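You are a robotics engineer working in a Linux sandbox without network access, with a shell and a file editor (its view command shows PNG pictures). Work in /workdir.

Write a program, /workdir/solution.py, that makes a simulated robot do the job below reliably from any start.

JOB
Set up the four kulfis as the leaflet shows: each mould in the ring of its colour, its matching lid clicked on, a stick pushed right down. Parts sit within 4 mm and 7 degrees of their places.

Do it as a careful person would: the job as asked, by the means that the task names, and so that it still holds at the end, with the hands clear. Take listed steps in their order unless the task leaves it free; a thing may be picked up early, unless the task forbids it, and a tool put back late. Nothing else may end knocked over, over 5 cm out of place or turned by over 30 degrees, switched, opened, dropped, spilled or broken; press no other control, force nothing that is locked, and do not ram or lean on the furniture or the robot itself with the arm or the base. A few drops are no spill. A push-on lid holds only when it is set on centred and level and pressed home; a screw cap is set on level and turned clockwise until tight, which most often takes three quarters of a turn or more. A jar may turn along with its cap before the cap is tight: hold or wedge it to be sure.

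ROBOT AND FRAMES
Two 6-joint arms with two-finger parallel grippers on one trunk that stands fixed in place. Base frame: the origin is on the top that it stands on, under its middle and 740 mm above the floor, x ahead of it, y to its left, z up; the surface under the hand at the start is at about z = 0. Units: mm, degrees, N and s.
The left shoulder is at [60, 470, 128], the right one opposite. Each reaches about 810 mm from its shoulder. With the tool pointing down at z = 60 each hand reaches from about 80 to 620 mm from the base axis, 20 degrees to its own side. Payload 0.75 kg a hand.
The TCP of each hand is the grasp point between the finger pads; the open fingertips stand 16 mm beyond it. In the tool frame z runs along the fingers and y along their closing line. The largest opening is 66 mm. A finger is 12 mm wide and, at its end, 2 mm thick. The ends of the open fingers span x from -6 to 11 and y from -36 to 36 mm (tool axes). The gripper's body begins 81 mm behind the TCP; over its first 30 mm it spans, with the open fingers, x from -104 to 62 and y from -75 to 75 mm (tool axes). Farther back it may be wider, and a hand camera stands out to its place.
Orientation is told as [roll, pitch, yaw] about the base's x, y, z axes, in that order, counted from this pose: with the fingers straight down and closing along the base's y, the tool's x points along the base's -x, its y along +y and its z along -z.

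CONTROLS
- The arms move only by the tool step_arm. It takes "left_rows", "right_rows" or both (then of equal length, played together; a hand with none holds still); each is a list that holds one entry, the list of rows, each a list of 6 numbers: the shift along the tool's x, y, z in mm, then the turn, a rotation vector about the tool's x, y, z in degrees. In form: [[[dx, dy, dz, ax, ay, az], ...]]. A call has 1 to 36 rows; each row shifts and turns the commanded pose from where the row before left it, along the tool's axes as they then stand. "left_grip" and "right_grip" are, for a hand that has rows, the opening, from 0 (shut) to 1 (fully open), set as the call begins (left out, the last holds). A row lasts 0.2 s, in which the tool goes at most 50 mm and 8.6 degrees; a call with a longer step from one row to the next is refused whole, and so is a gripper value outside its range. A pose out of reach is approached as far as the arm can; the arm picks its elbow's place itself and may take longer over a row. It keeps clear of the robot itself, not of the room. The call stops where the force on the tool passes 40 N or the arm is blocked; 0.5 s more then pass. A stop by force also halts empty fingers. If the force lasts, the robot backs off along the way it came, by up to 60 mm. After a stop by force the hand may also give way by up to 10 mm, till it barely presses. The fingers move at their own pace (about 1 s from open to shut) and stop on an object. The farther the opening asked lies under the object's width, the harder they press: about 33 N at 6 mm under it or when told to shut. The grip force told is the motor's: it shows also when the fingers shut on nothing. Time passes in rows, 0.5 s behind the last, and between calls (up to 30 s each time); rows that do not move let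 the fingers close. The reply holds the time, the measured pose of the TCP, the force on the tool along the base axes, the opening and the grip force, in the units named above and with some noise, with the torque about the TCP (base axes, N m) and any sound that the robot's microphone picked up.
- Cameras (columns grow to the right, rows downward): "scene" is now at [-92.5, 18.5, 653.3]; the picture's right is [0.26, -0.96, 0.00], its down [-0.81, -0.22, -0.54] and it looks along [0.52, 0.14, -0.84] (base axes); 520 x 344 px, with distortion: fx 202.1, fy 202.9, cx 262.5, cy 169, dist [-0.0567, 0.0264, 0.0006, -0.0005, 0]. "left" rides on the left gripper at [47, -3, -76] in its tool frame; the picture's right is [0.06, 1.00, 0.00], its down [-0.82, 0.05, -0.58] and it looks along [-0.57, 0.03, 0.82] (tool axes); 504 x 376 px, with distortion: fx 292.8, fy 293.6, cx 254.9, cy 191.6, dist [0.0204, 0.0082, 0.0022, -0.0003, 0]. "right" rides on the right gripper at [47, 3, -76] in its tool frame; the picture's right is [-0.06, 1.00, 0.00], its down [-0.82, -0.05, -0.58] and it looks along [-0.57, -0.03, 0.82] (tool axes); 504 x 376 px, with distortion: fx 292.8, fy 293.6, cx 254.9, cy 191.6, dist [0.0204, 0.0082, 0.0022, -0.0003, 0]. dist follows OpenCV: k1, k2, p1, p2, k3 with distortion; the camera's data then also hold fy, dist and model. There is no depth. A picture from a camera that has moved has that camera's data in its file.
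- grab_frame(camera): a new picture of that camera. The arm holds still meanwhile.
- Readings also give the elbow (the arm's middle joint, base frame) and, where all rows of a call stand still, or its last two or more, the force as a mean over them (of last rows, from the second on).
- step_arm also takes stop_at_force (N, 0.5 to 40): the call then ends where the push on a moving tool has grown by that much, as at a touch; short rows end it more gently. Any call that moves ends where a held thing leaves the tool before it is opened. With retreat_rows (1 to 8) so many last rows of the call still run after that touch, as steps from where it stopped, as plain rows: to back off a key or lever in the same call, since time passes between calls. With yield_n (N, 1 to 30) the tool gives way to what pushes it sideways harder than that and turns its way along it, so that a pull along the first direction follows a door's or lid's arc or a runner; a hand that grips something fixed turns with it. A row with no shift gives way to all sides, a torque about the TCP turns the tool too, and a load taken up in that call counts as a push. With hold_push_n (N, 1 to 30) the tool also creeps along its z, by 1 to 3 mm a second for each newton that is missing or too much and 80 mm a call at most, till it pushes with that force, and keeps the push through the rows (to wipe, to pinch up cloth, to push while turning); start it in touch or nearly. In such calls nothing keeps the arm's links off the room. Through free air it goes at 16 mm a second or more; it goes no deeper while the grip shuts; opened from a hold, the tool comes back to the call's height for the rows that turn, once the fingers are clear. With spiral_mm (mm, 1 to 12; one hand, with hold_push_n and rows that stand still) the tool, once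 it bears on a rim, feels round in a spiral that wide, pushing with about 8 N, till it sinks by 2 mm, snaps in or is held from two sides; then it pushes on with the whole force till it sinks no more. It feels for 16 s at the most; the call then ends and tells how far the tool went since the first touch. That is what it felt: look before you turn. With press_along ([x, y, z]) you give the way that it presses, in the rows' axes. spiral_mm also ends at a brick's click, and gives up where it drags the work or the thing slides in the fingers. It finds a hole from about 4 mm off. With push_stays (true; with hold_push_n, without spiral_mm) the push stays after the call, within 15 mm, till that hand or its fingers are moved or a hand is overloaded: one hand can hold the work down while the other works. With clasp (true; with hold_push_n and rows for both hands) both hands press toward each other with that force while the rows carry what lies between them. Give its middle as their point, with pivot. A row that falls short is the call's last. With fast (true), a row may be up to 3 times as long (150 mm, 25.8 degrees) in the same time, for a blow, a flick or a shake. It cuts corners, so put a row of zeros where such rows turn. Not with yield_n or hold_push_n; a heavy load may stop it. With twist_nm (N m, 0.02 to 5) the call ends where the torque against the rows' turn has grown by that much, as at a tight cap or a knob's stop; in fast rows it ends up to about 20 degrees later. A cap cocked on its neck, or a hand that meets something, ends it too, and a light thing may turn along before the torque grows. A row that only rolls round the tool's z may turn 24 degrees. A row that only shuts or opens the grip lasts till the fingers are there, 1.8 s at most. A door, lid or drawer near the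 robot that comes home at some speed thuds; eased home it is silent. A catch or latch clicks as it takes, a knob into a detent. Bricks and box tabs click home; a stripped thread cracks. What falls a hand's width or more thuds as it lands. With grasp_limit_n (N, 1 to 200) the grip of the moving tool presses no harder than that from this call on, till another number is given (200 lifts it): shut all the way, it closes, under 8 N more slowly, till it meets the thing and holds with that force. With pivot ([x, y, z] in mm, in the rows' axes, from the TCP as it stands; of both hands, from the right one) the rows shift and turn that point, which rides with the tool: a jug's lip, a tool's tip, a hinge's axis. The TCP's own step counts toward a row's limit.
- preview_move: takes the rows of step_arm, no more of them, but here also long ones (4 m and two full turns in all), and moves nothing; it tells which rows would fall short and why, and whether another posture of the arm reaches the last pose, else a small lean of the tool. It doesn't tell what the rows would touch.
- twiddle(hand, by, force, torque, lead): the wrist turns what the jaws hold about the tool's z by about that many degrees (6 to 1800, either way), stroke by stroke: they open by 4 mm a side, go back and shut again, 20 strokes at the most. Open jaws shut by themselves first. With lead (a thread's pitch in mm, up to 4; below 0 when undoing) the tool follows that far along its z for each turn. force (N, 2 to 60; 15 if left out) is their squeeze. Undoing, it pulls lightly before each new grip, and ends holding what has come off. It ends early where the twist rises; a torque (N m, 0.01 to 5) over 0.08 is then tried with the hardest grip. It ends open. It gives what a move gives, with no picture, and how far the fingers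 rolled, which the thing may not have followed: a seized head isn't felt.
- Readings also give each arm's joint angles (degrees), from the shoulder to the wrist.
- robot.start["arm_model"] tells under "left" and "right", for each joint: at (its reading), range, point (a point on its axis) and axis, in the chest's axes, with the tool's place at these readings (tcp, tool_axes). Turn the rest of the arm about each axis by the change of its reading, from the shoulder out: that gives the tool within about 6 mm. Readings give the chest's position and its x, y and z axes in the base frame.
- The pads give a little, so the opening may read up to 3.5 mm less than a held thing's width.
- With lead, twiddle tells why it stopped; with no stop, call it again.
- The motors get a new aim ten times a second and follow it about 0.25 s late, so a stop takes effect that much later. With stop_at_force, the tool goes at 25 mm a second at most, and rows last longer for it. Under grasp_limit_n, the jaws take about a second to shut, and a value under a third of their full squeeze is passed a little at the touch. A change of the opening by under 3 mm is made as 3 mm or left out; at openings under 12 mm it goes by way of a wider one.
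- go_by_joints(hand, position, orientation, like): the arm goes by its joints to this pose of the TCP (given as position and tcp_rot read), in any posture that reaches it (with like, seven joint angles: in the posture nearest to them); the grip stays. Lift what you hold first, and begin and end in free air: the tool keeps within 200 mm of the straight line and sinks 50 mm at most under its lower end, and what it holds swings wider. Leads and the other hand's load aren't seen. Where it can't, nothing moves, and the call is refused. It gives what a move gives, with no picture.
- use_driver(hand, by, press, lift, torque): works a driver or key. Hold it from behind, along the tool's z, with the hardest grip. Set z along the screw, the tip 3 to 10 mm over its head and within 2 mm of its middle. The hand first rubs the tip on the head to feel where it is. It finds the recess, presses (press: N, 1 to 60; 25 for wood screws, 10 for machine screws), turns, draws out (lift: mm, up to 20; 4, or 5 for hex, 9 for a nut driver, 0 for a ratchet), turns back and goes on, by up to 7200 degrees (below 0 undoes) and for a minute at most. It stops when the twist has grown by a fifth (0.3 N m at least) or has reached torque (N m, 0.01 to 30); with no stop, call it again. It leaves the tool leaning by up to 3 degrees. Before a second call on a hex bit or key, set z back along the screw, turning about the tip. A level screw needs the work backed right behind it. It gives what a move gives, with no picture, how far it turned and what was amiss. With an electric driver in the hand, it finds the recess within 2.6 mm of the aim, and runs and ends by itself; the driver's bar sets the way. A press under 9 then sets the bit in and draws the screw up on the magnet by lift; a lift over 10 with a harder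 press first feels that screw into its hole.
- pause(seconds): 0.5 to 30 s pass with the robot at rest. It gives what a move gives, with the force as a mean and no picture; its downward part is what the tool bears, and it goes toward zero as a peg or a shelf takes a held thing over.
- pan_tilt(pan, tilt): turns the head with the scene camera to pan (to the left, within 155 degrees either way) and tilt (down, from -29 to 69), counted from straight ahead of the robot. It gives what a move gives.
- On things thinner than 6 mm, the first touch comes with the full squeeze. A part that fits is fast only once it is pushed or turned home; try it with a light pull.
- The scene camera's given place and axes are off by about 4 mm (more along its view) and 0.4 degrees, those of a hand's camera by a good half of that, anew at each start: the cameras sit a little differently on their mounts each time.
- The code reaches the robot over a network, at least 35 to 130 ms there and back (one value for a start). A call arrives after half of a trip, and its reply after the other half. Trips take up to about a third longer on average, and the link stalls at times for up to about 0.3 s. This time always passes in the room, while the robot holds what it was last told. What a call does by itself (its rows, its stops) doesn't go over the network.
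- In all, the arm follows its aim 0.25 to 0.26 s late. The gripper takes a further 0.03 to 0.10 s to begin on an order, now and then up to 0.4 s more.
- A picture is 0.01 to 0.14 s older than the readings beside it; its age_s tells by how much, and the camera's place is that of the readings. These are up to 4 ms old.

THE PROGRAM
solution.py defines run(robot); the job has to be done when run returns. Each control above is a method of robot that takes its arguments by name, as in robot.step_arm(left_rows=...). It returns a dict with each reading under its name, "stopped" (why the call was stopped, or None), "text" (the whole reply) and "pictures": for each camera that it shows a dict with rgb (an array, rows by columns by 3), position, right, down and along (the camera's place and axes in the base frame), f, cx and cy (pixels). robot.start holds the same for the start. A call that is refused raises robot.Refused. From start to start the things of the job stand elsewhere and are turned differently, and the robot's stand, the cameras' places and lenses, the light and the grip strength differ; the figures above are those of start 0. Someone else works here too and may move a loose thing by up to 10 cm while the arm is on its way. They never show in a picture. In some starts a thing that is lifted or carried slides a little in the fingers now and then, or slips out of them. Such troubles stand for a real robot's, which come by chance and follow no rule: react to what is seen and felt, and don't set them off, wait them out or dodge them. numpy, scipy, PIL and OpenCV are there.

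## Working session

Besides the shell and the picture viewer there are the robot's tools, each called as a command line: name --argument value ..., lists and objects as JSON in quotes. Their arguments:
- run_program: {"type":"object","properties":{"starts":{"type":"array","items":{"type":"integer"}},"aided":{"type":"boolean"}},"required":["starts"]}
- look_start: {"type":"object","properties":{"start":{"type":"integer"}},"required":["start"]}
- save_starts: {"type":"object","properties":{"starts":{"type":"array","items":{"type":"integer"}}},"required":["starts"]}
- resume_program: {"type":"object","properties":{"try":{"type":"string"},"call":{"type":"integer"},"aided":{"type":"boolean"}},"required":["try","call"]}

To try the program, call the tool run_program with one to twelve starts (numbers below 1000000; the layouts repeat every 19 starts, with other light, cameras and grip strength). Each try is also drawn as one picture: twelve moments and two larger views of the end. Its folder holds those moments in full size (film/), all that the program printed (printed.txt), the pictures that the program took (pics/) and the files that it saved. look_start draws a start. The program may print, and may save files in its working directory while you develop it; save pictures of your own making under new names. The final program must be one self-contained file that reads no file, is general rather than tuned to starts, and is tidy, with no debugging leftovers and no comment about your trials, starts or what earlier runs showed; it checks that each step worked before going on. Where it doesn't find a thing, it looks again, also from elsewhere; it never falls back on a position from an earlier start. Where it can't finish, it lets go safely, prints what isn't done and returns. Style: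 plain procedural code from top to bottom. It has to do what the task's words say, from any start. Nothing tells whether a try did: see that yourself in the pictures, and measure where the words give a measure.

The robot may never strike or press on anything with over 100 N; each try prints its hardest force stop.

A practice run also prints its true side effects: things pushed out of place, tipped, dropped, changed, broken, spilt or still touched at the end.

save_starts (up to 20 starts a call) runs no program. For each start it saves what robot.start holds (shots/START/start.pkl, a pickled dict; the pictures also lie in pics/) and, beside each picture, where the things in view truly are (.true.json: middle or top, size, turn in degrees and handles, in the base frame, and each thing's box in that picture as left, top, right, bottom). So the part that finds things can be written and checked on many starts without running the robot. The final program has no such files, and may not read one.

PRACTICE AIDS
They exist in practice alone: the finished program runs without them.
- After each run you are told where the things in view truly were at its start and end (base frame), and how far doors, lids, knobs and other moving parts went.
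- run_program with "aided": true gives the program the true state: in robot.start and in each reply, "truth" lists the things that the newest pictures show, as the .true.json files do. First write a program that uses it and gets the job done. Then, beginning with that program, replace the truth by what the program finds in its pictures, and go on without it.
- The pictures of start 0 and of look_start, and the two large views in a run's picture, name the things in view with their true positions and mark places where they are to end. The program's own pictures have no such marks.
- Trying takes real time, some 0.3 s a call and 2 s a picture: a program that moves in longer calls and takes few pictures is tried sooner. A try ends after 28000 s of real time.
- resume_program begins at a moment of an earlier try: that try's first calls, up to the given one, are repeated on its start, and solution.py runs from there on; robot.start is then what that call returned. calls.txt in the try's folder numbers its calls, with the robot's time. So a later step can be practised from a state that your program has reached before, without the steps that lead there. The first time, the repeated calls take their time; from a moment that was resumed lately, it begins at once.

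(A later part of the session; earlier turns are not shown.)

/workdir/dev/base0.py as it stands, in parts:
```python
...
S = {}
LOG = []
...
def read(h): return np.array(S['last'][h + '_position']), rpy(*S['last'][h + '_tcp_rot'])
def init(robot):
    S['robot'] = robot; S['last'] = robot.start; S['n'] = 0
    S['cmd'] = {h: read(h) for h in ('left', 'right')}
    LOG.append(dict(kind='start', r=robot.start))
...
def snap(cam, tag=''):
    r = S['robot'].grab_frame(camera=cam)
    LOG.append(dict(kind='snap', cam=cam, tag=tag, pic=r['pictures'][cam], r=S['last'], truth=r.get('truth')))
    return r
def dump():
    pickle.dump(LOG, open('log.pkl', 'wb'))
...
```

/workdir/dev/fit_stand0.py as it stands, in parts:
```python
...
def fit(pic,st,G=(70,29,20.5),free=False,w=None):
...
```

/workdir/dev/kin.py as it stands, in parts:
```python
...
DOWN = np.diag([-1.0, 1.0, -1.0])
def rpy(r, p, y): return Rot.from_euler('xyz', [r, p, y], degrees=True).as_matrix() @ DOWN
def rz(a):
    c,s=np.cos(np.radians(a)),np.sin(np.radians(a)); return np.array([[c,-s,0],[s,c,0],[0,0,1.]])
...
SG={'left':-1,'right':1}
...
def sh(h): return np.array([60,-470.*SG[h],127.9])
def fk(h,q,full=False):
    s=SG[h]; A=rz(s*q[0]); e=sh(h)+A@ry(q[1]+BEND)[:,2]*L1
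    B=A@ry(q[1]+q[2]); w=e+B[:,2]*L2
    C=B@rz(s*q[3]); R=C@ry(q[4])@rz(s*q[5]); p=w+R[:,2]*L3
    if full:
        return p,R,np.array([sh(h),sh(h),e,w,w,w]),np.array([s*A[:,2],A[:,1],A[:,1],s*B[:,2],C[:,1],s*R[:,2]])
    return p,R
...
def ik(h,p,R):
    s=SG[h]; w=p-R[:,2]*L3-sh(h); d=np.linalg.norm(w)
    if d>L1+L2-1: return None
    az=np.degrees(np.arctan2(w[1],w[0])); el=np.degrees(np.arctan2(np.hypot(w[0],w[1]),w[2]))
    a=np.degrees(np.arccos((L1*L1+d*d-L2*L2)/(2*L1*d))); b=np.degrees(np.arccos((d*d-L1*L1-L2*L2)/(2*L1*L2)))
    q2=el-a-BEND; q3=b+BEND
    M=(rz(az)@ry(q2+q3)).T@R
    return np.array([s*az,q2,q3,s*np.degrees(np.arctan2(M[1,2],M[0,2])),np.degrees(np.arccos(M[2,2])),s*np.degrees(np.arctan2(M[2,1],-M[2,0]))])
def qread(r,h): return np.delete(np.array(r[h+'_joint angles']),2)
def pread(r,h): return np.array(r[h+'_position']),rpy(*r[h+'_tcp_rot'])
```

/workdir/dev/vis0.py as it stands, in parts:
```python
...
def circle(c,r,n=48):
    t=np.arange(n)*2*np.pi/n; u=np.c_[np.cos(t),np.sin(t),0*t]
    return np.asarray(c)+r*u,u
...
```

View /workdir/v/a.png

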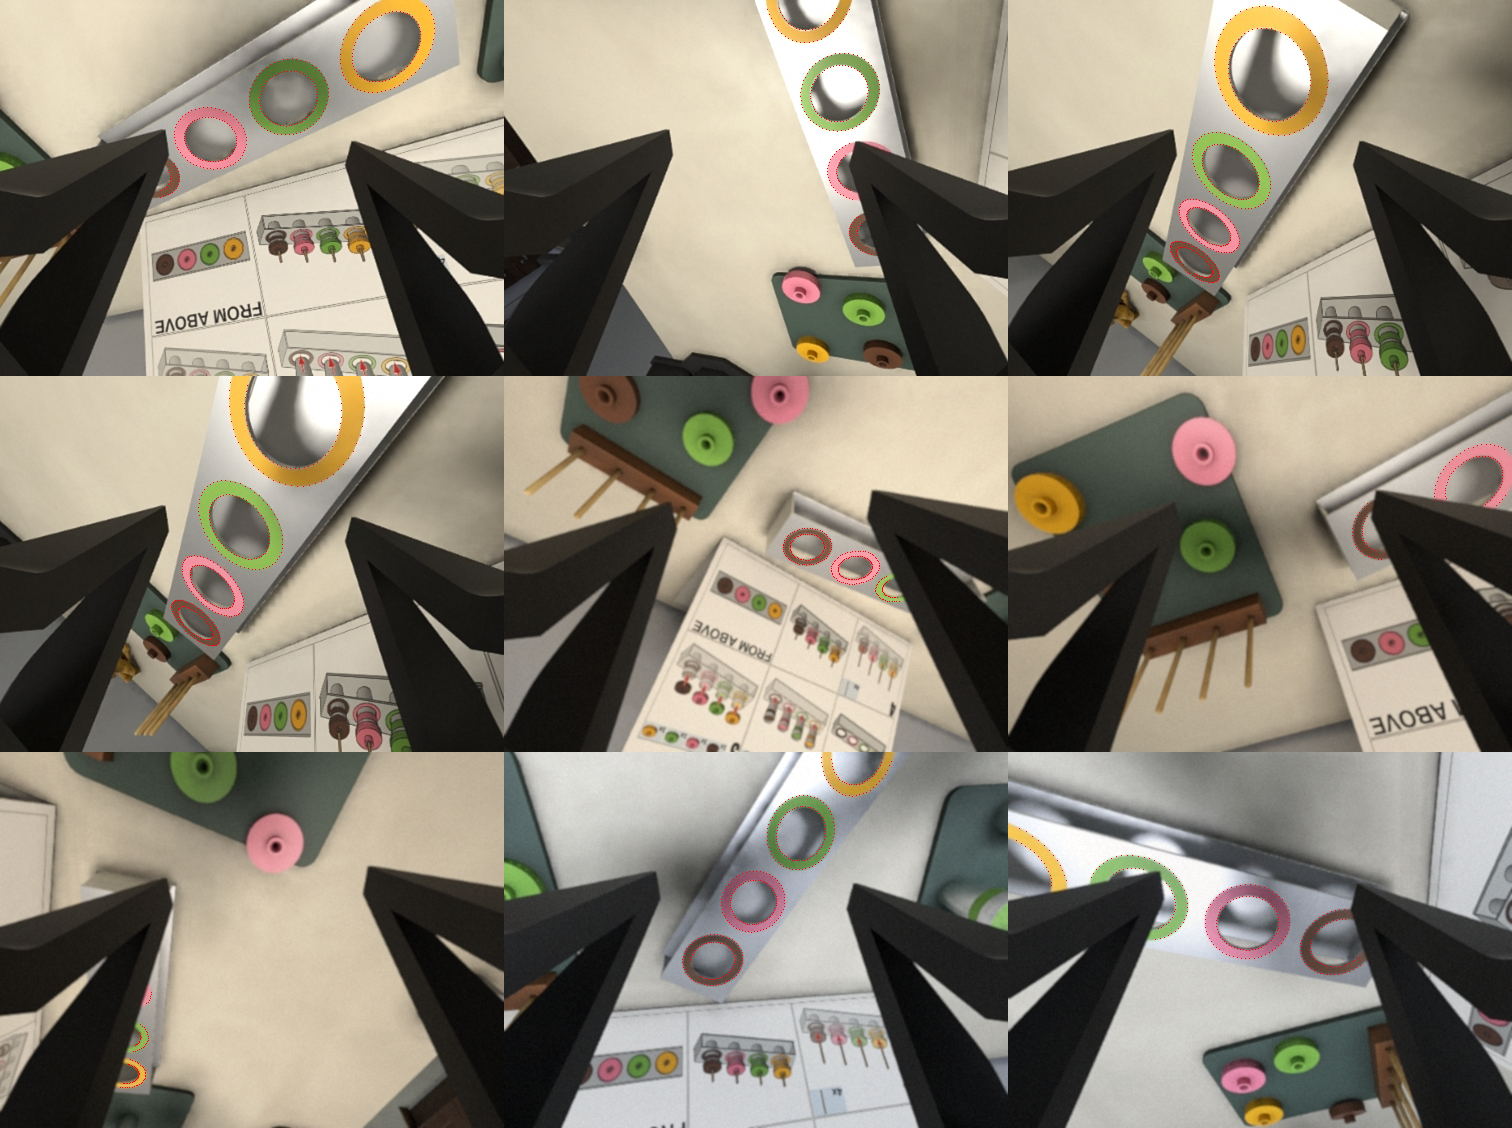

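```bash
cd /workdir && cat > dev/errmodel.py <<'EOF'
import sys; sys.path.insert(0,'/workdir/dev')
from fit_stand0 import *
import os
def load(path):
    if os.path.exists(path+'.fit'): return pickle.load(open(path+'.fit','rb'))
    L=pickle.load(open(path,'rb')); st=[t for t in L[0]['r']['truth'] if t['name']=='kulfi stand'][0]; D=[]
    hist={'left':[],'right':[]}
    for e in L:
        if e['kind']=='move': hist[e['h']].append(qread(e['r'],e['h']))
        if e['kind']=='snap' and e['cam']!='scene':
            f=fit(e['pic'],st,G=(70,29,21.2))
            if f is None or f['n']<220 or f['mad']>0.2: continue
            h=e['cam']; c=cam(e['pic']); p,R=pread(e['r'],h)
            q=ik(h,p,R)
            if q is None: continue
            D.append(dict(h=h,q=q,c0=(c['p'],c['R']),c=(f['cam']['p'],f['cam']['R']),cov=f['cov'],dq=hist[h][-1]-hist[h][-2] if len(hist[h])>1 else np.zeros(6),r=e['r']))
    pickle.dump((st,D),open(path+'.fit','wb')); return st,D
def grav(h,q):
    p,R,P,A=fk(h,q,True); w=P[3]; e=P[2]
    ms=[(0.8,(P[1]+e)/2,2),(0.75,(e+w)/2,4),(0.9,w+R[:,2]*70,6)]
    t=np.zeros(6)
    for m,c,n in ms: t[:n]+=(np.cross(A,c-P)[:n,2])*-9.81*m/1000
    return t
if __name__=='__main__':
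  for path in sys.argv[1:]:
    st,D=load(path); o=np.array(st['centre'][:2]+[49.])
    for h in ('left','right'):
      Dh=[d for d in D if d['h']==h]
      for name,use in (('off',[0,1]),('off+sag',[0,1,2]),('+back',[0,1,2,3]),('+base',[0,1,2,4]),('+gain',[0,1,2,5])):
        def res(x,raw=False):
            X=np.zeros((6,6)); X[use]=x[3:].reshape(-1,6); out=[]
            for d in Dh:
                q=d['q']; p,R=fk(h,q); mp=R.T@(d['c0'][0]-p); mR=R.T@d['c0'][1]
                p,R=fk(h,q+X[0]+X[2]*grav(h,q)+X[3]*np.sign(d['dq'])+X[5]*(q-[45,20,60,0,100,0])/50)
                B=Rot.from_rotvec(X[4,3:],degrees=True).as_matrix(); p=sh(h)+B@(p-sh(h))+X[4,:3]; R=B@R
                cp=p+R@(mp+X[1,:3]); cR=R@Rot.from_rotvec(X[1,3:],degrees=True).as_matrix()@mR
                A=rz(x[2]); tp=o+A@(d['c'][0]-o)+[x[0],x[1],0]; tR=A@d['c'][1]
                e=np.r_[cp-tp,Rot.from_matrix(cR@tR.T).as_rotvec(degrees=True)]
                if raw: out.append(np.r_[e[:3]+np.cross(np.radians(e[3:]),p-cp),e[3:]]); continue
                out.append(np.linalg.solve(np.linalg.cholesky(d['cov']+np.diag([.3,.3,.3,.05,.05,.05])**2),e))
            if raw: return np.array(out)
            pr=np.array([[3]*6,[2,2,2,.3,.3,.3],[1]*6,[1]*6,[5,5,5,1,1,1],[1]*6])[use].ravel()
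            return np.r_[np.ravel(out),x[:3]/0.3,x[3:]/pr]
        r=least_squares(res,np.zeros(3+6*len(use)),loss='soft_l1')
        print(path[-20:],h,len(Dh),name,'cost',round(r.cost),'rms',np.sqrt((res(r.x,True)**2).mean(0)))
        for row in r.x[3:].reshape(-1,6): print('      ',row)
EOF
python3 dev/errmodel.py runs/004_start13/log.pkl runs/004_start2/log.pkl
```

```text
/004_start13/log.pkl left 29 off cost 200 rms [0.9  0.96 1.2  0.12 0.27 0.05]
       [ 0.29  0.3  -0.44 -1.61  1.38  1.05]
       [ 1.89 -0.52  1.02  0.4  -0.22  0.02]
/004_start13/log.pkl left 29 off+sag cost 195 rms [0.91 0.94 1.16 0.14 0.27 0.05]
       [ 0.3   0.13  0.53 -1.63  1.43  1.09]
       [ 1.81 -0.53  1.08  0.38 -0.2   0.01]
       [ 0.    0.03 -0.29 -0.23  0.58  0.  ]
/004_start13/log.pkl left 29 +back cost 187 rms [0.93 0.92 1.08 0.13 0.26 0.05]
       [ 0.3  -0.06  0.03 -1.61  1.42  1.06]
       [ 1.94 -0.54  1.02  0.38 -0.22  0.01]
       [ 0.    0.06 -0.14 -0.17  0.56 -0.  ]
       [-0.01 -0.08 -0.05 -0.   -0.03 -0.01]
/004_start13/log.pkl left 29 +base cost 180 rms [0.79 0.92 1.17 0.12 0.24 0.03]
       [ 0.12 -0.35  0.3  -1.62  1.42  0.89]
       [ 2.02 -0.39  1.98  0.4  -0.27  0.  ]
       [ 0.    0.03 -0.21 -0.17  0.52  0.  ]
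       [ 0.9  -2.08  1.75  0.32  0.44 -0.01]
/004_start13/log.pkl left 29 +gain cost 130 rms [0.87 0.71 0.51 0.15 0.27 0.08]
       [ 0.26  2.99  0.24 -1.59  0.69  1.17]
       [ 2.61 -0.5  -3.09  0.39 -0.26  0.01]
       [ 0.   -0.32 -0.08  0.49  0.01 -0.  ]
       [-0.87  0.11 -0.95  0.34 -0.47 -0.09]
/004_start13/log.pkl right 6 off cost 47 rms [1.62 0.98 1.42 0.24 0.25 0.15]
       [ 0.89  2.11 -1.85 -2.35  0.26 -0.42]
       [-6.31 -4.22  2.59 -0.07  0.06  0.02]
/004_start13/log.pkl right 6 off+sag cost 32 rms [1.59 0.77 1.38 0.19 0.23 0.13]
       [ 1.08  1.85  1.42 -2.59 -0.05 -0.04]
       [-5.76 -3.51  1.11  0.04  0.01  0.03]
       [-0.    0.06 -0.82 -2.03  0.46  0.  ]
/004_start13/log.pkl right 6 +back cost 28 rms [1.1  0.87 1.4  0.19 0.3  0.14]
       [ 1.12  1.96  1.77 -2.39 -0.31  0.13]
       [-4.81 -3.72 -0.49  0.13  0.03  0.03]
       [ 0.    0.04 -0.93 -2.61  0.3  -0.  ]
       [-0.1  -0.19  0.17 -0.21 -0.02 -0.05]
/004_start13/log.pkl right 6 +base cost 19 rms [1.29 0.58 0.84 0.15 0.2  0.08]
       [ 0.96 -0.11  2.57 -1.94 -0.07  0.45]
       [-4.69 -3.74  0.11 -0.19  0.11  0.03]
       [ 0.    0.06 -0.54 -0.64  0.38  0.  ]
       [ 8.2   7.5  -2.83 -0.39 -0.7   0.1 ]
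/004_start13/log.pkl right 6 +gain cost 22 rms [1.39 0.46 1.28 0.17 0.23 0.14]
       [ 1.34  2.99 -1.61 -2.65 -0.91  0.24]
       [-5.17 -3.62 -3.01  0.02  0.11  0.03]
       [ 0.   -0.14  0.26 -0.24  0.59  0.  ]
       [-0.8  -0.31 -0.88  0.82  0.09 -0.08]
s/004_start2/log.pkl left 27 off cost 131 rms [1.02 0.88 0.83 0.24 0.2  0.07]
       [-0.39  0.09 -0.21  0.5   0.83 -2.22]
       [-3.23  1.7   4.38 -0.12 -0.   -0.  ]
s/004_start2/log.pkl left 27 off+sag cost 127 rms [0.99 0.81 0.79 0.25 0.19 0.07]
       [-0.37  0.54  1.09  0.47  0.84 -2.25]
       [-3.09  1.67  4.07 -0.12 -0.05 -0.  ]
       [-0.   -0.05 -0.38 -0.22  0.22  0.  ]
s/004_start2/log.pkl left 27 +back cost 117 rms [0.95 0.74 0.76 0.23 0.19 0.07]
       [-0.35  0.84  0.92  0.47  0.9  -2.3 ]
       [-2.97  1.67  3.94 -0.16 -0.05 -0.  ]
       [ 0.   -0.09 -0.35 -0.27  0.07 -0.  ]
       [-0.01  0.05 -0.02  0.   -0.08  0.  ]
s/004_start2/log.pkl left 27 +base cost 119 rms [1.06 0.72 0.72 0.23 0.18 0.06]
       [-0.03  0.64  0.68  0.65  0.82 -2.11]
       [-2.97  1.88  4.13 -0.05 -0.1  -0.01]
       [ 0.   -0.06 -0.3  -0.42  0.24 -0.  ]
       [ 2.09  2.49  0.89  0.31 -0.17  0.  ]
s/004_start2/log.pkl left 27 +gain cost 77 rms [0.57 0.75 0.4  0.24 0.18 0.1 ]
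       [-0.22  2.05 -0.48  0.47  0.13 -2.16]
       [-2.07  1.45  0.52 -0.19 -0.11 -0.  ]
       [-0.   -0.25  0.24  0.01 -0.72 -0.  ]
       [-0.76 -0.02 -1.03 -0.05 -0.65 -0.04]
s/004_start2/log.pkl right 19 off cost 85 rms [0.98 1.   0.99 0.19 0.16 0.08]
       [ 0.17 -0.02 -0.18  0.54 -1.11  3.09]
       [-2.4   0.18  5.51  0.05 -0.03  0.02]
s/004_start2/log.pkl right 19 off+sag cost 81 rms [0.99 0.98 0.92 0.2  0.17 0.08]
       [ 0.2   0.32  0.9   0.53 -1.09  3.18]
       [-2.46  0.18  5.03  0.05 -0.06  0.02]
       [ 0.   -0.04 -0.29 -0.11 -0.27  0.  ]
s/004_start2/log.pkl right 19 +back cost 79 rms [0.99 0.94 0.91 0.2  0.17 0.08]
       [ 0.22  0.43  0.91  0.53 -1.12  3.18]
       [-2.35  0.11  4.73  0.05 -0.06  0.02]
       [ 0.   -0.05 -0.3  -0.09 -0.26 -0.  ]
       [-0.02  0.01  0.01  0.    0.02  0.  ]
s/004_start2/log.pkl right 19 +base cost 71 rms [0.86 0.92 0.91 0.2  0.17 0.08]
       [-0.47 -0.77  1.7   0.47 -1.05  2.96]
       [-1.97 -0.    3.44  0.06 -0.12  0.02]
       [ 0.   -0.02 -0.41 -0.49 -0.44 -0.  ]
       [-5.93  5.97 -1.92 -0.53  0.38 -0.05]
s/004_start2/log.pkl right 19 +gain cost 44 rms [0.89 0.66 0.66 0.19 0.18 0.11]
       [ 0.65  1.96 -0.65  0.44 -1.82  3.31]
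       [-1.48 -0.29  1.09 -0.05 -0.    0.03]
       [ 0.   -0.24  0.24  0.37 -0.59 -0.  ]
       [-0.88 -0.05 -0.96  0.13 -0.44 -0.04]
```

```bash
cd /workdir && python3 - <<'EOF'
import re
s=open('dev/errmodel.py').read()
s=s.replace("X[use]=x[3:].reshape(-1,6)","X[use]=x[4:].reshape(-1,6)").replace("tp=o+A@(d['c'][0]-o)+","tp=o+A@(d['c'][0]-o)*(1+x[3]/70)+").replace("x[:3]/0.3,x[3:]/pr","x[:3]/0.3,x[3]/3,x[4:]/pr").replace("np.zeros(3+6*len(use))","np.zeros(4+6*len(use))").replace("r.x[3:].reshape","r.x[4:].reshape").replace("'cost',round(r.cost),","'cost',round(r.cost),r.x[:4],")
open('dev/errmodel.py','w').write(s)
EOF
python3 dev/errmodel.py runs/004_start13/log.pkl runs/004_start2/log.pkl
```

```text
/004_start13/log.pkl left 29 off cost 103 [-1.74  1.17 -0.04  1.81] rms [0.82 0.49 0.55 0.12 0.28 0.04]
       [ 0.33  0.32 -0.43 -1.64  1.36  1.07]
       [ 4.54 -0.48 -3.65  0.42 -0.26 -0.  ]
/004_start13/log.pkl left 29 off+sag cost 97 [-1.31  0.84 -0.02  1.84] rms [0.82 0.46 0.52 0.13 0.28 0.04]
       [ 0.32  0.66  0.39 -1.64  1.4   1.09]
       [ 4.46 -0.53 -3.75  0.4  -0.24  0.  ]
       [ 0.   -0.04 -0.26 -0.16  0.32  0.  ]
/004_start13/log.pkl left 29 +back cost 97 [-1.3   0.86 -0.02  1.84] rms [0.82 0.46 0.52 0.13 0.29 0.04]
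       [ 0.32  0.65  0.34 -1.64  1.4   1.09]
       [ 4.47 -0.52 -3.74  0.4  -0.25  0.  ]
       [-0.   -0.03 -0.25 -0.16  0.28  0.  ]
       [-0.   -0.    0.   -0.   -0.01 -0.01]
/004_start13/log.pkl left 29 +base cost 80 [-0.    0.01 -0.03  1.91] rms [0.77 0.49 0.5  0.13 0.25 0.03]
       [ 0.13 -0.25  0.06 -1.7   1.42  0.87]
       [ 4.74 -0.56 -3.9   0.37 -0.32 -0.  ]
       [ 0.   -0.02 -0.15 -0.4   0.13  0.  ]
       [ 0.79 -2.25  0.72  0.43  0.74 -0.01]
/004_start13/log.pkl left 29 +gain cost 93 [-1.19  0.75  0.    1.91] rms [0.85 0.45 0.46 0.12 0.29 0.04]
       [ 0.32  1.57 -0.39 -1.65  1.4   1.11]
       [ 4.61 -0.56 -4.39  0.41 -0.25  0.  ]
       [-0.   -0.16 -0.05 -0.22  0.5   0.  ]
       [-0.08  0.59  0.1  -0.02  0.18 -0.02]
/004_start13/log.pkl right 6 off cost 29 [-0.03 -0.09  0.39  2.18] rms [1.21 0.46 0.81 0.21 0.25 0.13]
       [ 0.72  1.13 -0.73 -2.39  0.18 -0.43]
       [-2.97 -4.9  -5.47 -0.14  0.1   0.03]
/004_start13/log.pkl right 6 off+sag cost 23 [-0.01 -0.04  0.26  1.67] rms [1.05 0.55 0.91 0.14 0.22 0.1 ]
       [ 0.92  1.45  1.35 -2.52 -0.09 -0.16]
       [-3.28 -4.5  -5.6  -0.03  0.06  0.03]
       [-0.    0.   -0.55 -1.47 -0.19  0.  ]
/004_start13/log.pkl right 6 +back cost 22 [-0.01 -0.05  0.26  1.55] rms [0.87 0.61 0.91 0.14 0.23 0.11]
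       [ 0.94  1.38  1.09 -2.33 -0.14 -0.11]
       [-3.03 -4.59 -5.72  0.01  0.05  0.04]
       [-0.    0.01 -0.53 -1.69 -0.16 -0.  ]
       [-0.05 -0.14  0.11 -0.21  0.02 -0.01]
/004_start13/log.pkl right 6 +base cost 12 [-0.01  0.   -0.07  1.86] rms [1.07 0.55 0.68 0.17 0.18 0.08]
       [ 0.83  1.01  0.27 -2.08 -0.34  0.23]
       [-2.9  -5.   -0.98 -0.25  0.09  0.04]
       [ 0.   -0.   -0.05 -0.3   0.01 -0.  ]
       [ 1.69 -0.02  5.68 -0.26 -0.58  0.09]
/004_start13/log.pkl right 6 +gain cost 16 [-0.03 -0.07  0.15  2.59] rms [1.03 0.43 0.91 0.15 0.21 0.06]
       [ 0.79  0.35 -1.01 -2.61  0.29 -0.09]
       [-2.62 -4.22 -5.21 -0.03  0.06  0.03]
       [-0.    0.06  0.17 -0.42  0.01  0.  ]
       [ 0.75  0.12 -0.    0.36  0.2   0.05]
s/004_start2/log.pkl left 27 off cost 59 [-0.25  0.42  0.42  1.92] rms [0.47 0.63 0.37 0.23 0.18 0.07]
       [-0.45  0.23 -0.38  0.47  0.91 -2.19]
       [-0.53  1.35 -1.27 -0.16 -0.07 -0.  ]
s/004_start2/log.pkl left 27 off+sag cost 58 [-0.11  0.12  0.38  1.9 ] rms [0.46 0.64 0.37 0.23 0.18 0.07]
       [-0.43  0.38 -0.9   0.46  0.93 -2.21]
       [-0.52  1.37 -1.43 -0.16 -0.08 -0.  ]
       [ 0.   -0.01  0.12 -0.16 -0.04  0.  ]
s/004_start2/log.pkl left 27 +back cost 56 [-0.1   0.11  0.39  1.91] rms [0.46 0.62 0.37 0.23 0.18 0.07]
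       [-0.42  0.39 -0.99  0.45  0.93 -2.2 ]
       [-0.46  1.33 -1.51 -0.16 -0.08 -0.  ]
       [-0.   -0.01  0.14 -0.13 -0.13  0.  ]
       [-0.01  0.01  0.02  0.    0.   -0.  ]
s/004_start2/log.pkl left 27 +base cost 45 [-0.01 -0.01  0.11  1.87] rms [0.5  0.53 0.36 0.22 0.17 0.06]
       [-0.04  0.04 -0.67  0.65  0.89 -2.1 ]
       [-0.42  1.53 -0.91 -0.1  -0.14 -0.01]
       [ 0.   -0.01  0.06 -0.3   0.   -0.  ]
       [ 3.11  2.07  0.82  0.5  -0.03  0.  ]
s/004_start2/log.pkl left 27 +gain cost 56 [-0.05  0.03  0.38  2.12] rms [0.45 0.64 0.38 0.23 0.17 0.06]
       [-0.44  0.75 -1.41  0.46  1.   -2.22]
       [-0.22  1.26 -2.15 -0.18 -0.09 -0.  ]
       [-0.   -0.05  0.21 -0.15 -0.24  0.  ]
       [-0.04  0.37  0.21  0.01  0.13  0.01]
s/004_start2/log.pkl right 19 off cost 37 [0.17 0.54 0.82 1.64] rms [0.64 0.64 0.66 0.18 0.17 0.08]
       [ 0.27 -0.   -0.28  0.48 -1.02  3.25]
       [ 0.29 -0.12  0.02 -0.02 -0.06  0.03]
s/004_start2/log.pkl right 19 off+sag cost 31 [ 0.02 -0.02  0.77  1.74] rms [0.64 0.65 0.61 0.19 0.17 0.07]
       [ 0.29 -0.22  0.51  0.46 -1.05  3.31]
       [ 0.42 -0.2  -0.4  -0.02 -0.08  0.03]
       [-0.    0.01 -0.16  0.01 -0.19  0.  ]
s/004_start2/log.pkl right 19 +back cost 30 [ 0.02 -0.02  0.76  1.73] rms [0.64 0.65 0.6  0.19 0.17 0.07]
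       [ 0.29 -0.19  0.55  0.46 -1.06  3.32]
       [ 0.44 -0.21 -0.47 -0.02 -0.08  0.03]
       [-0.    0.01 -0.16 -0.   -0.21  0.  ]
       [-0.   -0.   -0.   -0.    0.    0.01]
s/004_start2/log.pkl right 19 +base cost 26 [ 0.01 -0.01  0.24  1.78] rms [0.64 0.59 0.58 0.17 0.16 0.07]
       [-0.33 -0.41  0.31  0.41 -1.12  3.15]
       [ 0.49 -0.29 -0.23 -0.01 -0.1   0.03]
       [ 0.    0.   -0.13 -0.26 -0.08  0.  ]
       [-6.78  2.09  1.48 -0.4   0.3  -0.04]
s/004_start2/log.pkl right 19 +gain cost 30 [ 0.01 -0.04  0.75  1.72] rms [0.65 0.63 0.6  0.18 0.16 0.07]
       [ 0.27  0.24 -0.14  0.47 -1.02  3.3 ]
       [ 0.45 -0.18 -0.27 -0.02 -0.09  0.03]
       [ 0.   -0.05  0.01 -0.1  -0.43 -0.  ]
       [ 0.03  0.29 -0.04 -0.05 -0.07  0.02]
```

```bash
cd /workdir && cat > dev/jm.py <<'EOF'
def jmove(h, q, grip=None, still=0, n=None, **kw):
    q0 = S['qc'][h]; q = np.array(q, float)
    p0, R0 = S['cmd'][h]
    m = n or 1
    while True:
        rows = []; p, R = p0, R0
        for k in range(1, m + 1):
            p1, R1 = fk(h, q0 + (q - q0) * k / m)
            rows.append([float(v) for v in np.r_[R.T @ (p1 - p), Rot.from_matrix(R.T @ R1).as_rotvec(degrees=True)]]); p, R = p1, R1
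        a = np.array(rows)
        if np.linalg.norm(a[:, :3], axis=1).max() < 45 and np.linalg.norm(a[:, 3:], axis=1).max() < 8: break
        m += 1
    a = {h + '_rows': [rows + [[0.0] * 6] * still]}
    if grip is not None: a[h + '_grip'] = grip
    prev = S['last']
    r = S['robot'].step_arm(**a, **kw); S['last'] = r; S['cmd'][h] = (p, R); S['qc'][h] = q
    LOG.append(dict(kind='move', h=h, qc=q, qc0=q0, r=r, prev=prev, n=len(rows), still=still))
    ex = {k: v for k, v in r.items() if 'reach' in k}
    if ex or r['stopped']: print(h, q.round(1), r['stopped'], ex)
    return r
def jinit(robot):
    init(robot)
    S['qc'] = {h: ik(h, *read(h)) for h in ('left', 'right')}
EOF
cat dev/kin.py dev/base0.py dev/jm.py > solution.py; cat >> solution.py <<'EOF'
def run(robot):
    jinit(robot)
    rng = np.random.default_rng(int(robot.start['left_position'][1] * 10))
    for h in ('left', 'right'):
        jmove(h, ik(h, np.array([300, -330. * SG[h], 280]), DOWN))
    for h in ('left', 'right'):
        s = SG[h]
        for p, tilt in (([330, -300 * s, 200], 0), ([330, -40 * s, 190], 15), ([330, 90 * s, 200], 45), ([250, -150 * s, 170], 45)):
            p = np.array(p, float); az = np.degrees(np.arctan2(*(p - sh(h))[1::-1]))
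            q = ik(h, p, rz(az) @ rpy(0, -tilt, 0))
            jmove(h, q); jmove(h, q, still=2)
            qq = q.copy()
            for k in range(22):
                qq = q + (qq - q) * 0.6 + rng.uniform(-1.6, 1.6, 6)
                jmove(h, qq)
                if k % 4 == 0: jmove(h, qq, still=3)
        q = ik(h, np.array([170, -180. * s, 170]), rz(s * 80) @ rpy(0, 20, 0)); jmove(h, q)
        for g in (1, 0.75, 0.5, 0.25, 0.0, 1):
            jmove(h, q, grip=g, still=4); snap(h, 'g%.2f' % g)
        jmove(h, ik(h, np.array([300, -330. * SG[h], 280]), DOWN))
    dump()
EOF
```

```text
(no output)
```

run_program --starts '[13,2]'

```text
start 13: the program ran to its end; ended at 264 s after 270 calls; force stops 0; side effects: none; picture: runs/005_start13/film.png
truly, at the start (base frame, mm): kulfi stand middle [417.0, 128.0, 25.0], turned -80.0 degrees; mango mould middle [314.0, 548.0, 19.0], turned -179.0 degrees; bamboo stick middle [492.0, -129.0, 67.0], turned -90.0 degrees; pistachio mould middle [457.0, 348.0, 49.0], turned 43.0 degrees; bamboo stick middle [492.0, -169.0, 67.0], turned -90.0 degrees; rose mould middle [371.0, 408.0, 49.0], turned -25.0 degrees; bamboo stick middle [491.0, -209.0, 67.0], turned -90.0 degrees; chocolate mould middle [450.0, 430.0, 49.0], turned 45.0 degrees; bamboo stick middle [491.0, -249.0, 67.0], turned -90.0 degrees; yellow mould lid middle [316.0, -259.0, 20.0], turned -135.0 degrees; green mould lid middle [406.0, -142.0, 20.0], turned -90.0 degrees; pink mould lid middle [325.0, -106.0, 20.0], turned -176.0 degrees; brown mould lid middle [424.0, -243.0, 20.0], turned 100.0 degrees; stick board middle [396.0, -189.0, 17.0], turned -90.0 degrees; kulfi leaflet middle [618.0, 149.0, 133.0], turned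 -90.0 degrees; mould board middle [377.0, 414.0, 5.0], turned -89.0 degrees
truly, at the end (base frame, mm): kulfi stand middle [417.0, 128.0, 25.0], turned -80.0 degrees; mango mould middle [314.0, 548.0, 19.0], turned -179.0 degrees; bamboo stick middle [492.0, -129.0, 67.0], turned -90.0 degrees; pistachio mould middle [457.0, 348.0, 49.0], turned 43.0 degrees; bamboo stick middle [492.0, -169.0, 67.0], turned -90.0 degrees; rose mould middle [371.0, 408.0, 49.0], turned -25.0 degrees; bamboo stick middle [491.0, -209.0, 67.0], turned -90.0 degrees; chocolate mould middle [450.0, 430.0, 49.0], turned 45.0 degrees; bamboo stick middle [491.0, -249.0, 67.0], turned -90.0 degrees; yellow mould lid middle [316.0, -259.0, 20.0], turned -135.0 degrees; green mould lid middle [406.0, -142.0, 20.0], turned -90.0 degrees; pink mould lid middle [325.0, -106.0, 20.0], turned -176.0 degrees; brown mould lid middle [424.0, -243.0, 20.0], turned 100.0 degrees; yellow t-shirt middle [333.0, -491.0, 32.0], its own corners (two of the hem, then the upper outer ends) [[254.0, -495.0, 1.0], [326.0, -487.0, 1.0], [382.0, -589.0, 1.0], [278.0, -414.0, 1.0]], the middle of its top edge [417.0, -514.0, 5.0], 21% lying open; mould board middle [377.0, 414.0, 5.0], turned -89.0 degrees; stick board middle [396.0, -189.0, 17.0], turned -90.0 degrees

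start 2: the program ran to its end; ended at 287 s after 270 calls; force stops 0; side effects: none; picture: runs/005_start2/film.png
truly, at the start (base frame, mm): kulfi stand middle [311.0, 88.0, 25.0], turned -33.0 degrees; mango mould middle [273.0, 505.0, 20.0], turned -161.0 degrees; bamboo stick middle [440.0, -145.0, 67.0], turned -90.0 degrees; pistachio mould middle [348.0, 316.0, 49.0], turned -149.0 degrees; bamboo stick middle [440.0, -185.0, 67.0], turned -90.0 degrees; rose mould middle [263.0, 350.0, 49.0], turned 117.0 degrees; bamboo stick middle [440.0, -225.0, 67.0], turned -90.0 degrees; chocolate mould middle [364.0, 396.0, 49.0], turned -172.0 degrees; bamboo stick middle [440.0, -265.0, 67.0], turned -90.0 degrees; yellow mould lid middle [266.0, -252.0, 20.0], turned -90.0 degrees; green mould lid middle [337.0, -143.0, 20.0], turned -178.0 degrees; pink mould lid middle [266.0, -158.0, 20.0], turned -90.0 degrees; brown mould lid middle [381.0, -308.0, 18.0], turned 30.0 degrees; stick board middle [345.0, -205.0, 17.0], turned -90.0 degrees; kulfi leaflet middle [591.0, 63.0, 133.0], turned -91.0 degrees; mould board middle [332.0, 375.0, 5.0], turned -86.0 degrees
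truly, at the end (base frame, mm): kulfi stand middle [311.0, 88.0, 25.0], turned -33.0 degrees; mango mould middle [273.0, 505.0, 20.0], turned -161.0 degrees; bamboo stick middle [440.0, -145.0, 67.0], turned -90.0 degrees; pistachio mould middle [348.0, 316.0, 49.0], turned -149.0 degrees; bamboo stick middle [440.0, -185.0, 67.0], turned -90.0 degrees; rose mould middle [263.0, 350.0, 49.0], turned 117.0 degrees; bamboo stick middle [440.0, -225.0, 67.0], turned -90.0 degrees; chocolate mould middle [364.0, 396.0, 49.0], turned -172.0 degrees; bamboo stick middle [440.0, -265.0, 67.0], turned -90.0 degrees; yellow mould lid middle [266.0, -252.0, 20.0], turned -90.0 degrees; green mould lid middle [337.0, -143.0, 20.0], turned -178.0 degrees; pink mould lid middle [266.0, -158.0, 20.0], turned -90.0 degrees; brown mould lid middle [381.0, -308.0, 18.0], turned 30.0 degrees; mould board middle [332.0, 375.0, 5.0], turned -86.0 degrees; stick board middle [345.0, -205.0, 17.0], turned -90.0 degrees; yellow t-shirt middle [283.0, -541.0, 32.0], its own corners (two of the hem, then the upper outer ends) [[204.0, -545.0, 1.0], [276.0, -537.0, 1.0], [332.0, -639.0, 1.0], [228.0, -464.0, 1.0]], the middle of its top edge [367.0, -564.0, 5.0], 21% lying open
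```

```bash
cd /workdir; python3 -c "import matplotlib; print(matplotlib.__version__)"; python3 - <<'EOF'
import sys; sys.path.insert(0,'/workdir/dev')
from kin import *
import pickle,cv2
np.set_printoptions(precision=2,suppress=True,linewidth=170)
img=np.full((4*260,6*300,3),255,np.uint8)
row=0
for s in (13,2):
    L=pickle.load(open(f'/workdir/runs/005_start{s}/log.pkl','rb'))
    for h in ('left','right'):
        M=[e for e in L if e['kind']=='move' and e['h']==h]
        for j in range(6):
            x0,y0=j*300+150,row*260+130
            cv2.line(img,(x0-140,y0),(x0+140,y0),(200,200,200));cv2.line(img,(x0,y0-120),(x0,y0+120),(200,200,200))
            for t in (-1,-.5,.5,1): cv2.line(img,(x0-140,y0-int(t*80)),(x0+140,y0-int(t*80)),(235,235,235))
            cv2.putText(img,f'{s} {h} j{j}',(x0-140,y0-110),0,0.5,(0,0,0))
        k=-1
        for e in M[1:-8]:
            q=ik(h,*pread(e['r'],h)); q0=ik(h,*pread(e['prev'],h))
            if abs(e['qc']-e['qc0']).max()>6: k+=1
            col=[(255,0,0),(0,160,0),(0,0,255),(0,0,0)][k%4]
            for j in range(6):
                x0,y0=j*300+150,row*260+130
                cv2.circle(img,(int(x0+np.clip(q[j]-q0[j],-2.2,2.2)*60),int(y0-(e['qc'][j]-q[j])*80)),2 if not e['still'] else 4,col,-1 if not e['still'] else 1)
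        row+=1
cv2.imwrite('v/a.png',img)
EOF
```

```text
Traceback (most recent call last):
  File "<string>", line 1, in <module>
    import matplotlib; print(matplotlib.__version__)
    ^^^^^^^^^^^^^^^^^
ModuleNotFoundError: No module named 'matplotlib'
```

View /workdir/v/a.png

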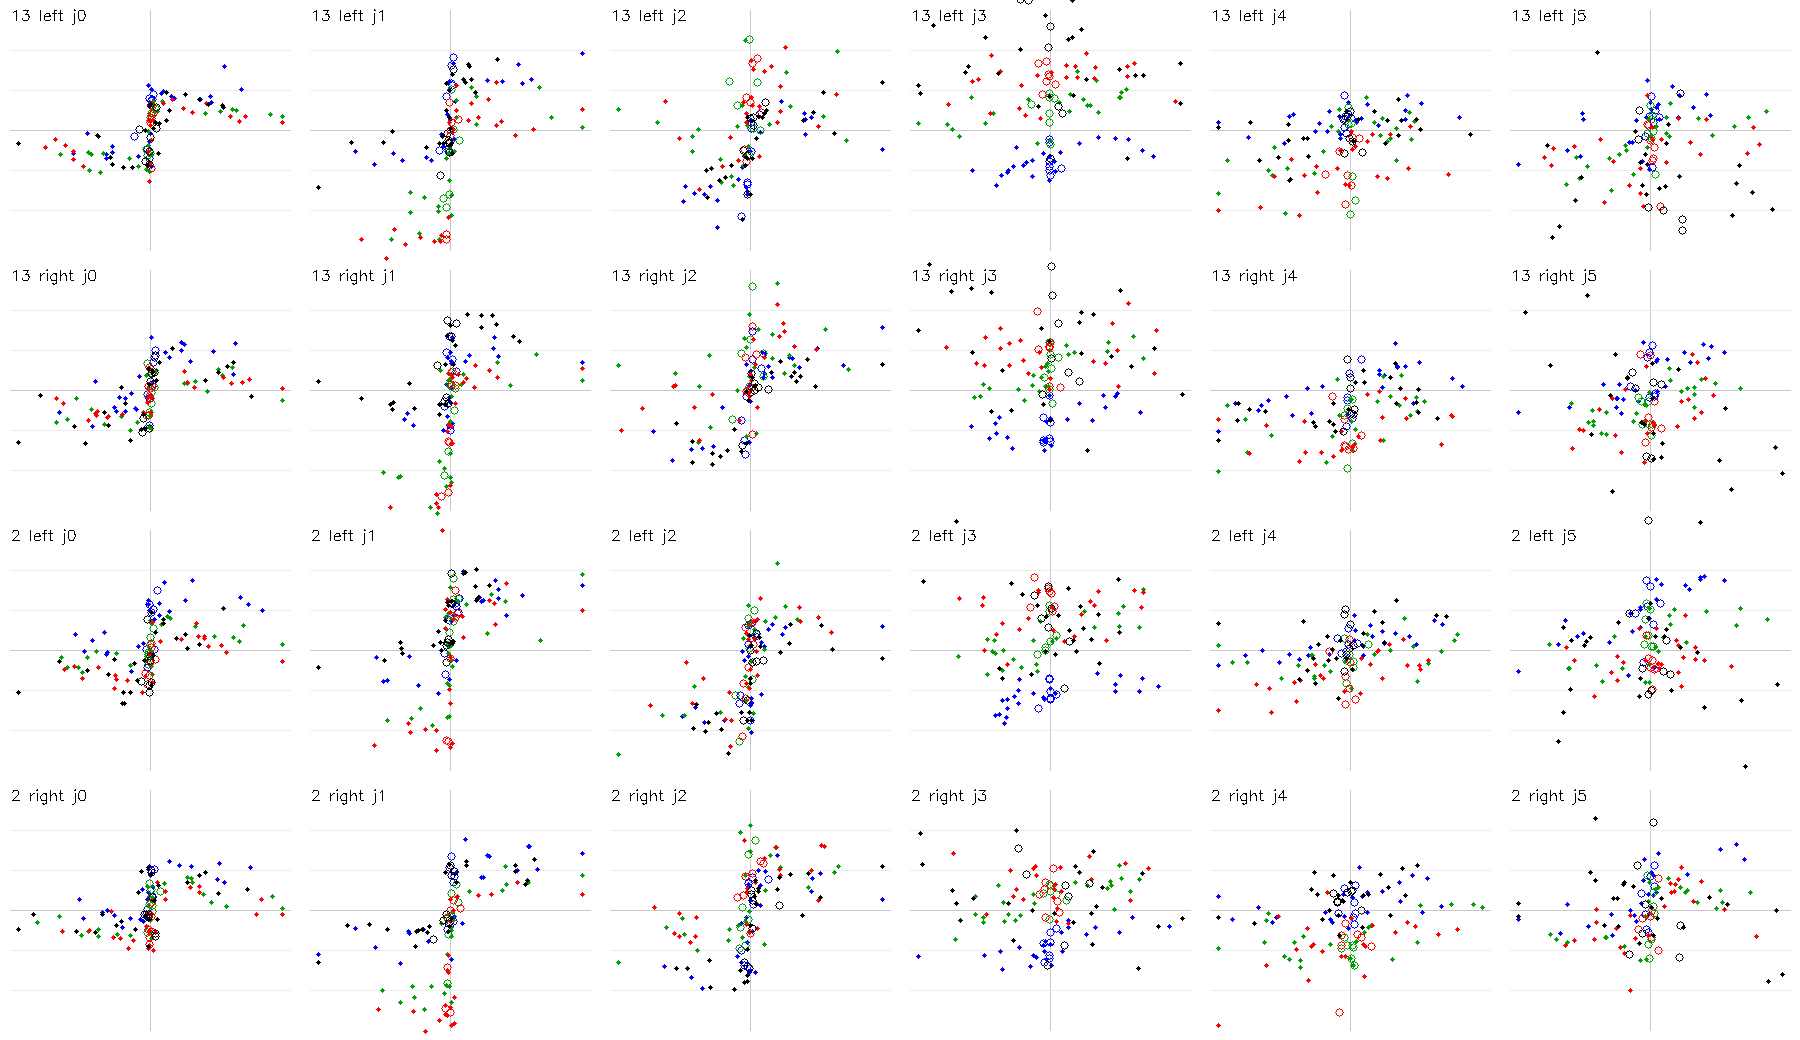

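```bash
cd /workdir && cat > dev/fric.py <<'EOF'
import sys; sys.path.insert(0,'/workdir/dev')
from kin import *
from errmodel import grav
import pickle,cv2
from scipy.optimize import least_squares
np.set_printoptions(precision=2,suppress=True,linewidth=170)
img=np.full((4*260,6*300,3),255,np.uint8)
row=0
for s in (13,2):
    L=pickle.load(open(f'/workdir/runs/005_start{s}/log.pkl','rb'))
    for h in ('left','right'):
        M=[e for e in L if e['kind']=='move' and e['h']==h][:-8]
        p0,R0=pread(L[0]['r'],h)
        Q=np.array([qread(e['r'],h) for e in M]); Q0=np.array([qread(e['prev'],h) for e in M]); C=[fk(h,e['qc']) for e in M]
        Q=np.array([ik(h,*pread(e['r'],h)) for e in M]); Q0=np.array([ik(h,*pread(e['prev'],h)) for e in M])
        G=np.array([grav(h,q) for q in Q]); still=np.array([e['still']>0 for e in M])
        def err(x):
            B=Rot.from_rotvec(x[3:6],degrees=True).as_matrix()
            return np.array([ik(h,p0+x[:3]+B@(p-p0),B@R) for p,R in C])-Q
        mv=(abs(Q-Q0)>0.2)&~still[:,None]
        def res(x):
            E=err(x); X=x[6:].reshape(-1,6)
            return np.r_[((E-X[0]*np.sign(Q-Q0)-X[1]*G-X[2]*np.sign(Q-Q0)*abs(G))*mv).ravel(),x[6:]*0.01]
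        r=least_squares(res,np.zeros(24),loss='soft_l1',f_scale=0.1)
        print(s,h,r.x[:6],'start rot',L[0]['r'][h+'_tcp_rot']); print(r.x[6:].reshape(-1,6)); e=r.fun[:-18].reshape(-1,6); print('rms',np.sqrt((e**2).sum(0)/mv.sum(0)))
        E=err(r.x)
        for j in range(6):
            x0,y0=j*300+150,row*260+130
            cv2.line(img,(x0-140,y0),(x0+140,y0),(200,200,200));cv2.line(img,(x0,y0-120),(x0,y0+120),(200,200,200))
            for t in (-1,-.5,.5,1): cv2.line(img,(x0-140,y0-int(t*80)),(x0+140,y0-int(t*80)),(235,235,235))
            cv2.putText(img,f'{s} {h} j{j}',(x0-140,y0-110),0,0.5,(0,0,0))
        k=-2
        for i,e in enumerate(M):
            if abs(e['qc']-e['qc0']).max()>6: k+=1
            col=[(255,0,0),(0,160,0),(0,0,255),(0,0,0)][k%4]
            for j in range(6):
                x0,y0=j*300+150,row*260+130
                cv2.circle(img,(int(x0+np.clip(Q[i,j]-Q0[i,j],-2.2,2.2)*60),int(y0-E[i,j]*80)),2 if not e['still'] else 4,col,-1 if not e['still'] else 1)
        row+=1
cv2.imwrite('v/a.png',img)
EOF
python3 dev/fric.py
```

```text
13 left [ 0.38 -0.27  7.81 -0.91 -0.85  0.07] start rot [0.9, 0.8, -0.2]
[[ 0.31  0.22  1.29  0.18  0.12  0.19]
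 [ 0.   -0.15 -0.15  1.8  -0.81  0.  ]
 [ 0.    0.07 -0.23 -5.91  0.09  0.  ]]
rms [0.16 0.18 0.29 0.26 0.22 0.38]
13 right [-0.    0.38  8.92  0.91 -0.81  0.  ] start rot [-0.8, 0.8, 0.4]
[[ 0.27  0.22  1.53  0.07  0.2   0.18]
 [-0.   -0.16 -0.16  4.49 -0.48 -0.  ]
 [-0.    0.07 -0.28 10.07 -0.01  0.  ]]
rms [0.16 0.16 0.26 0.38 0.22 0.45]
2 left [-0.14  0.33 11.24 -1.13 -0.88 -0.04] start rot [1.1, 0.8, -0.3]
[[ 0.25  0.16  0.45  0.03  0.11  0.19]
 [-0.   -0.16 -0.18  7.28 -0.23 -0.  ]
 [-0.    0.08  0.02 16.97  0.14  0.  ]]
rms [0.17 0.17 0.23 0.3  0.18 0.37]
2 right [ 0.91  0.81  8.25  0.97 -0.8   0.04] start rot [-1.0, 0.8, 0.4]
[[ 0.26  0.18  1.91  0.11  0.17  0.23]
 [ 0.   -0.13 -0.2  -1.68 -0.22 -0.  ]
 [ 0.    0.07 -0.37  0.01 -0.21  0.  ]]
rms [0.12 0.17 0.24 0.3  0.24 0.36]
```

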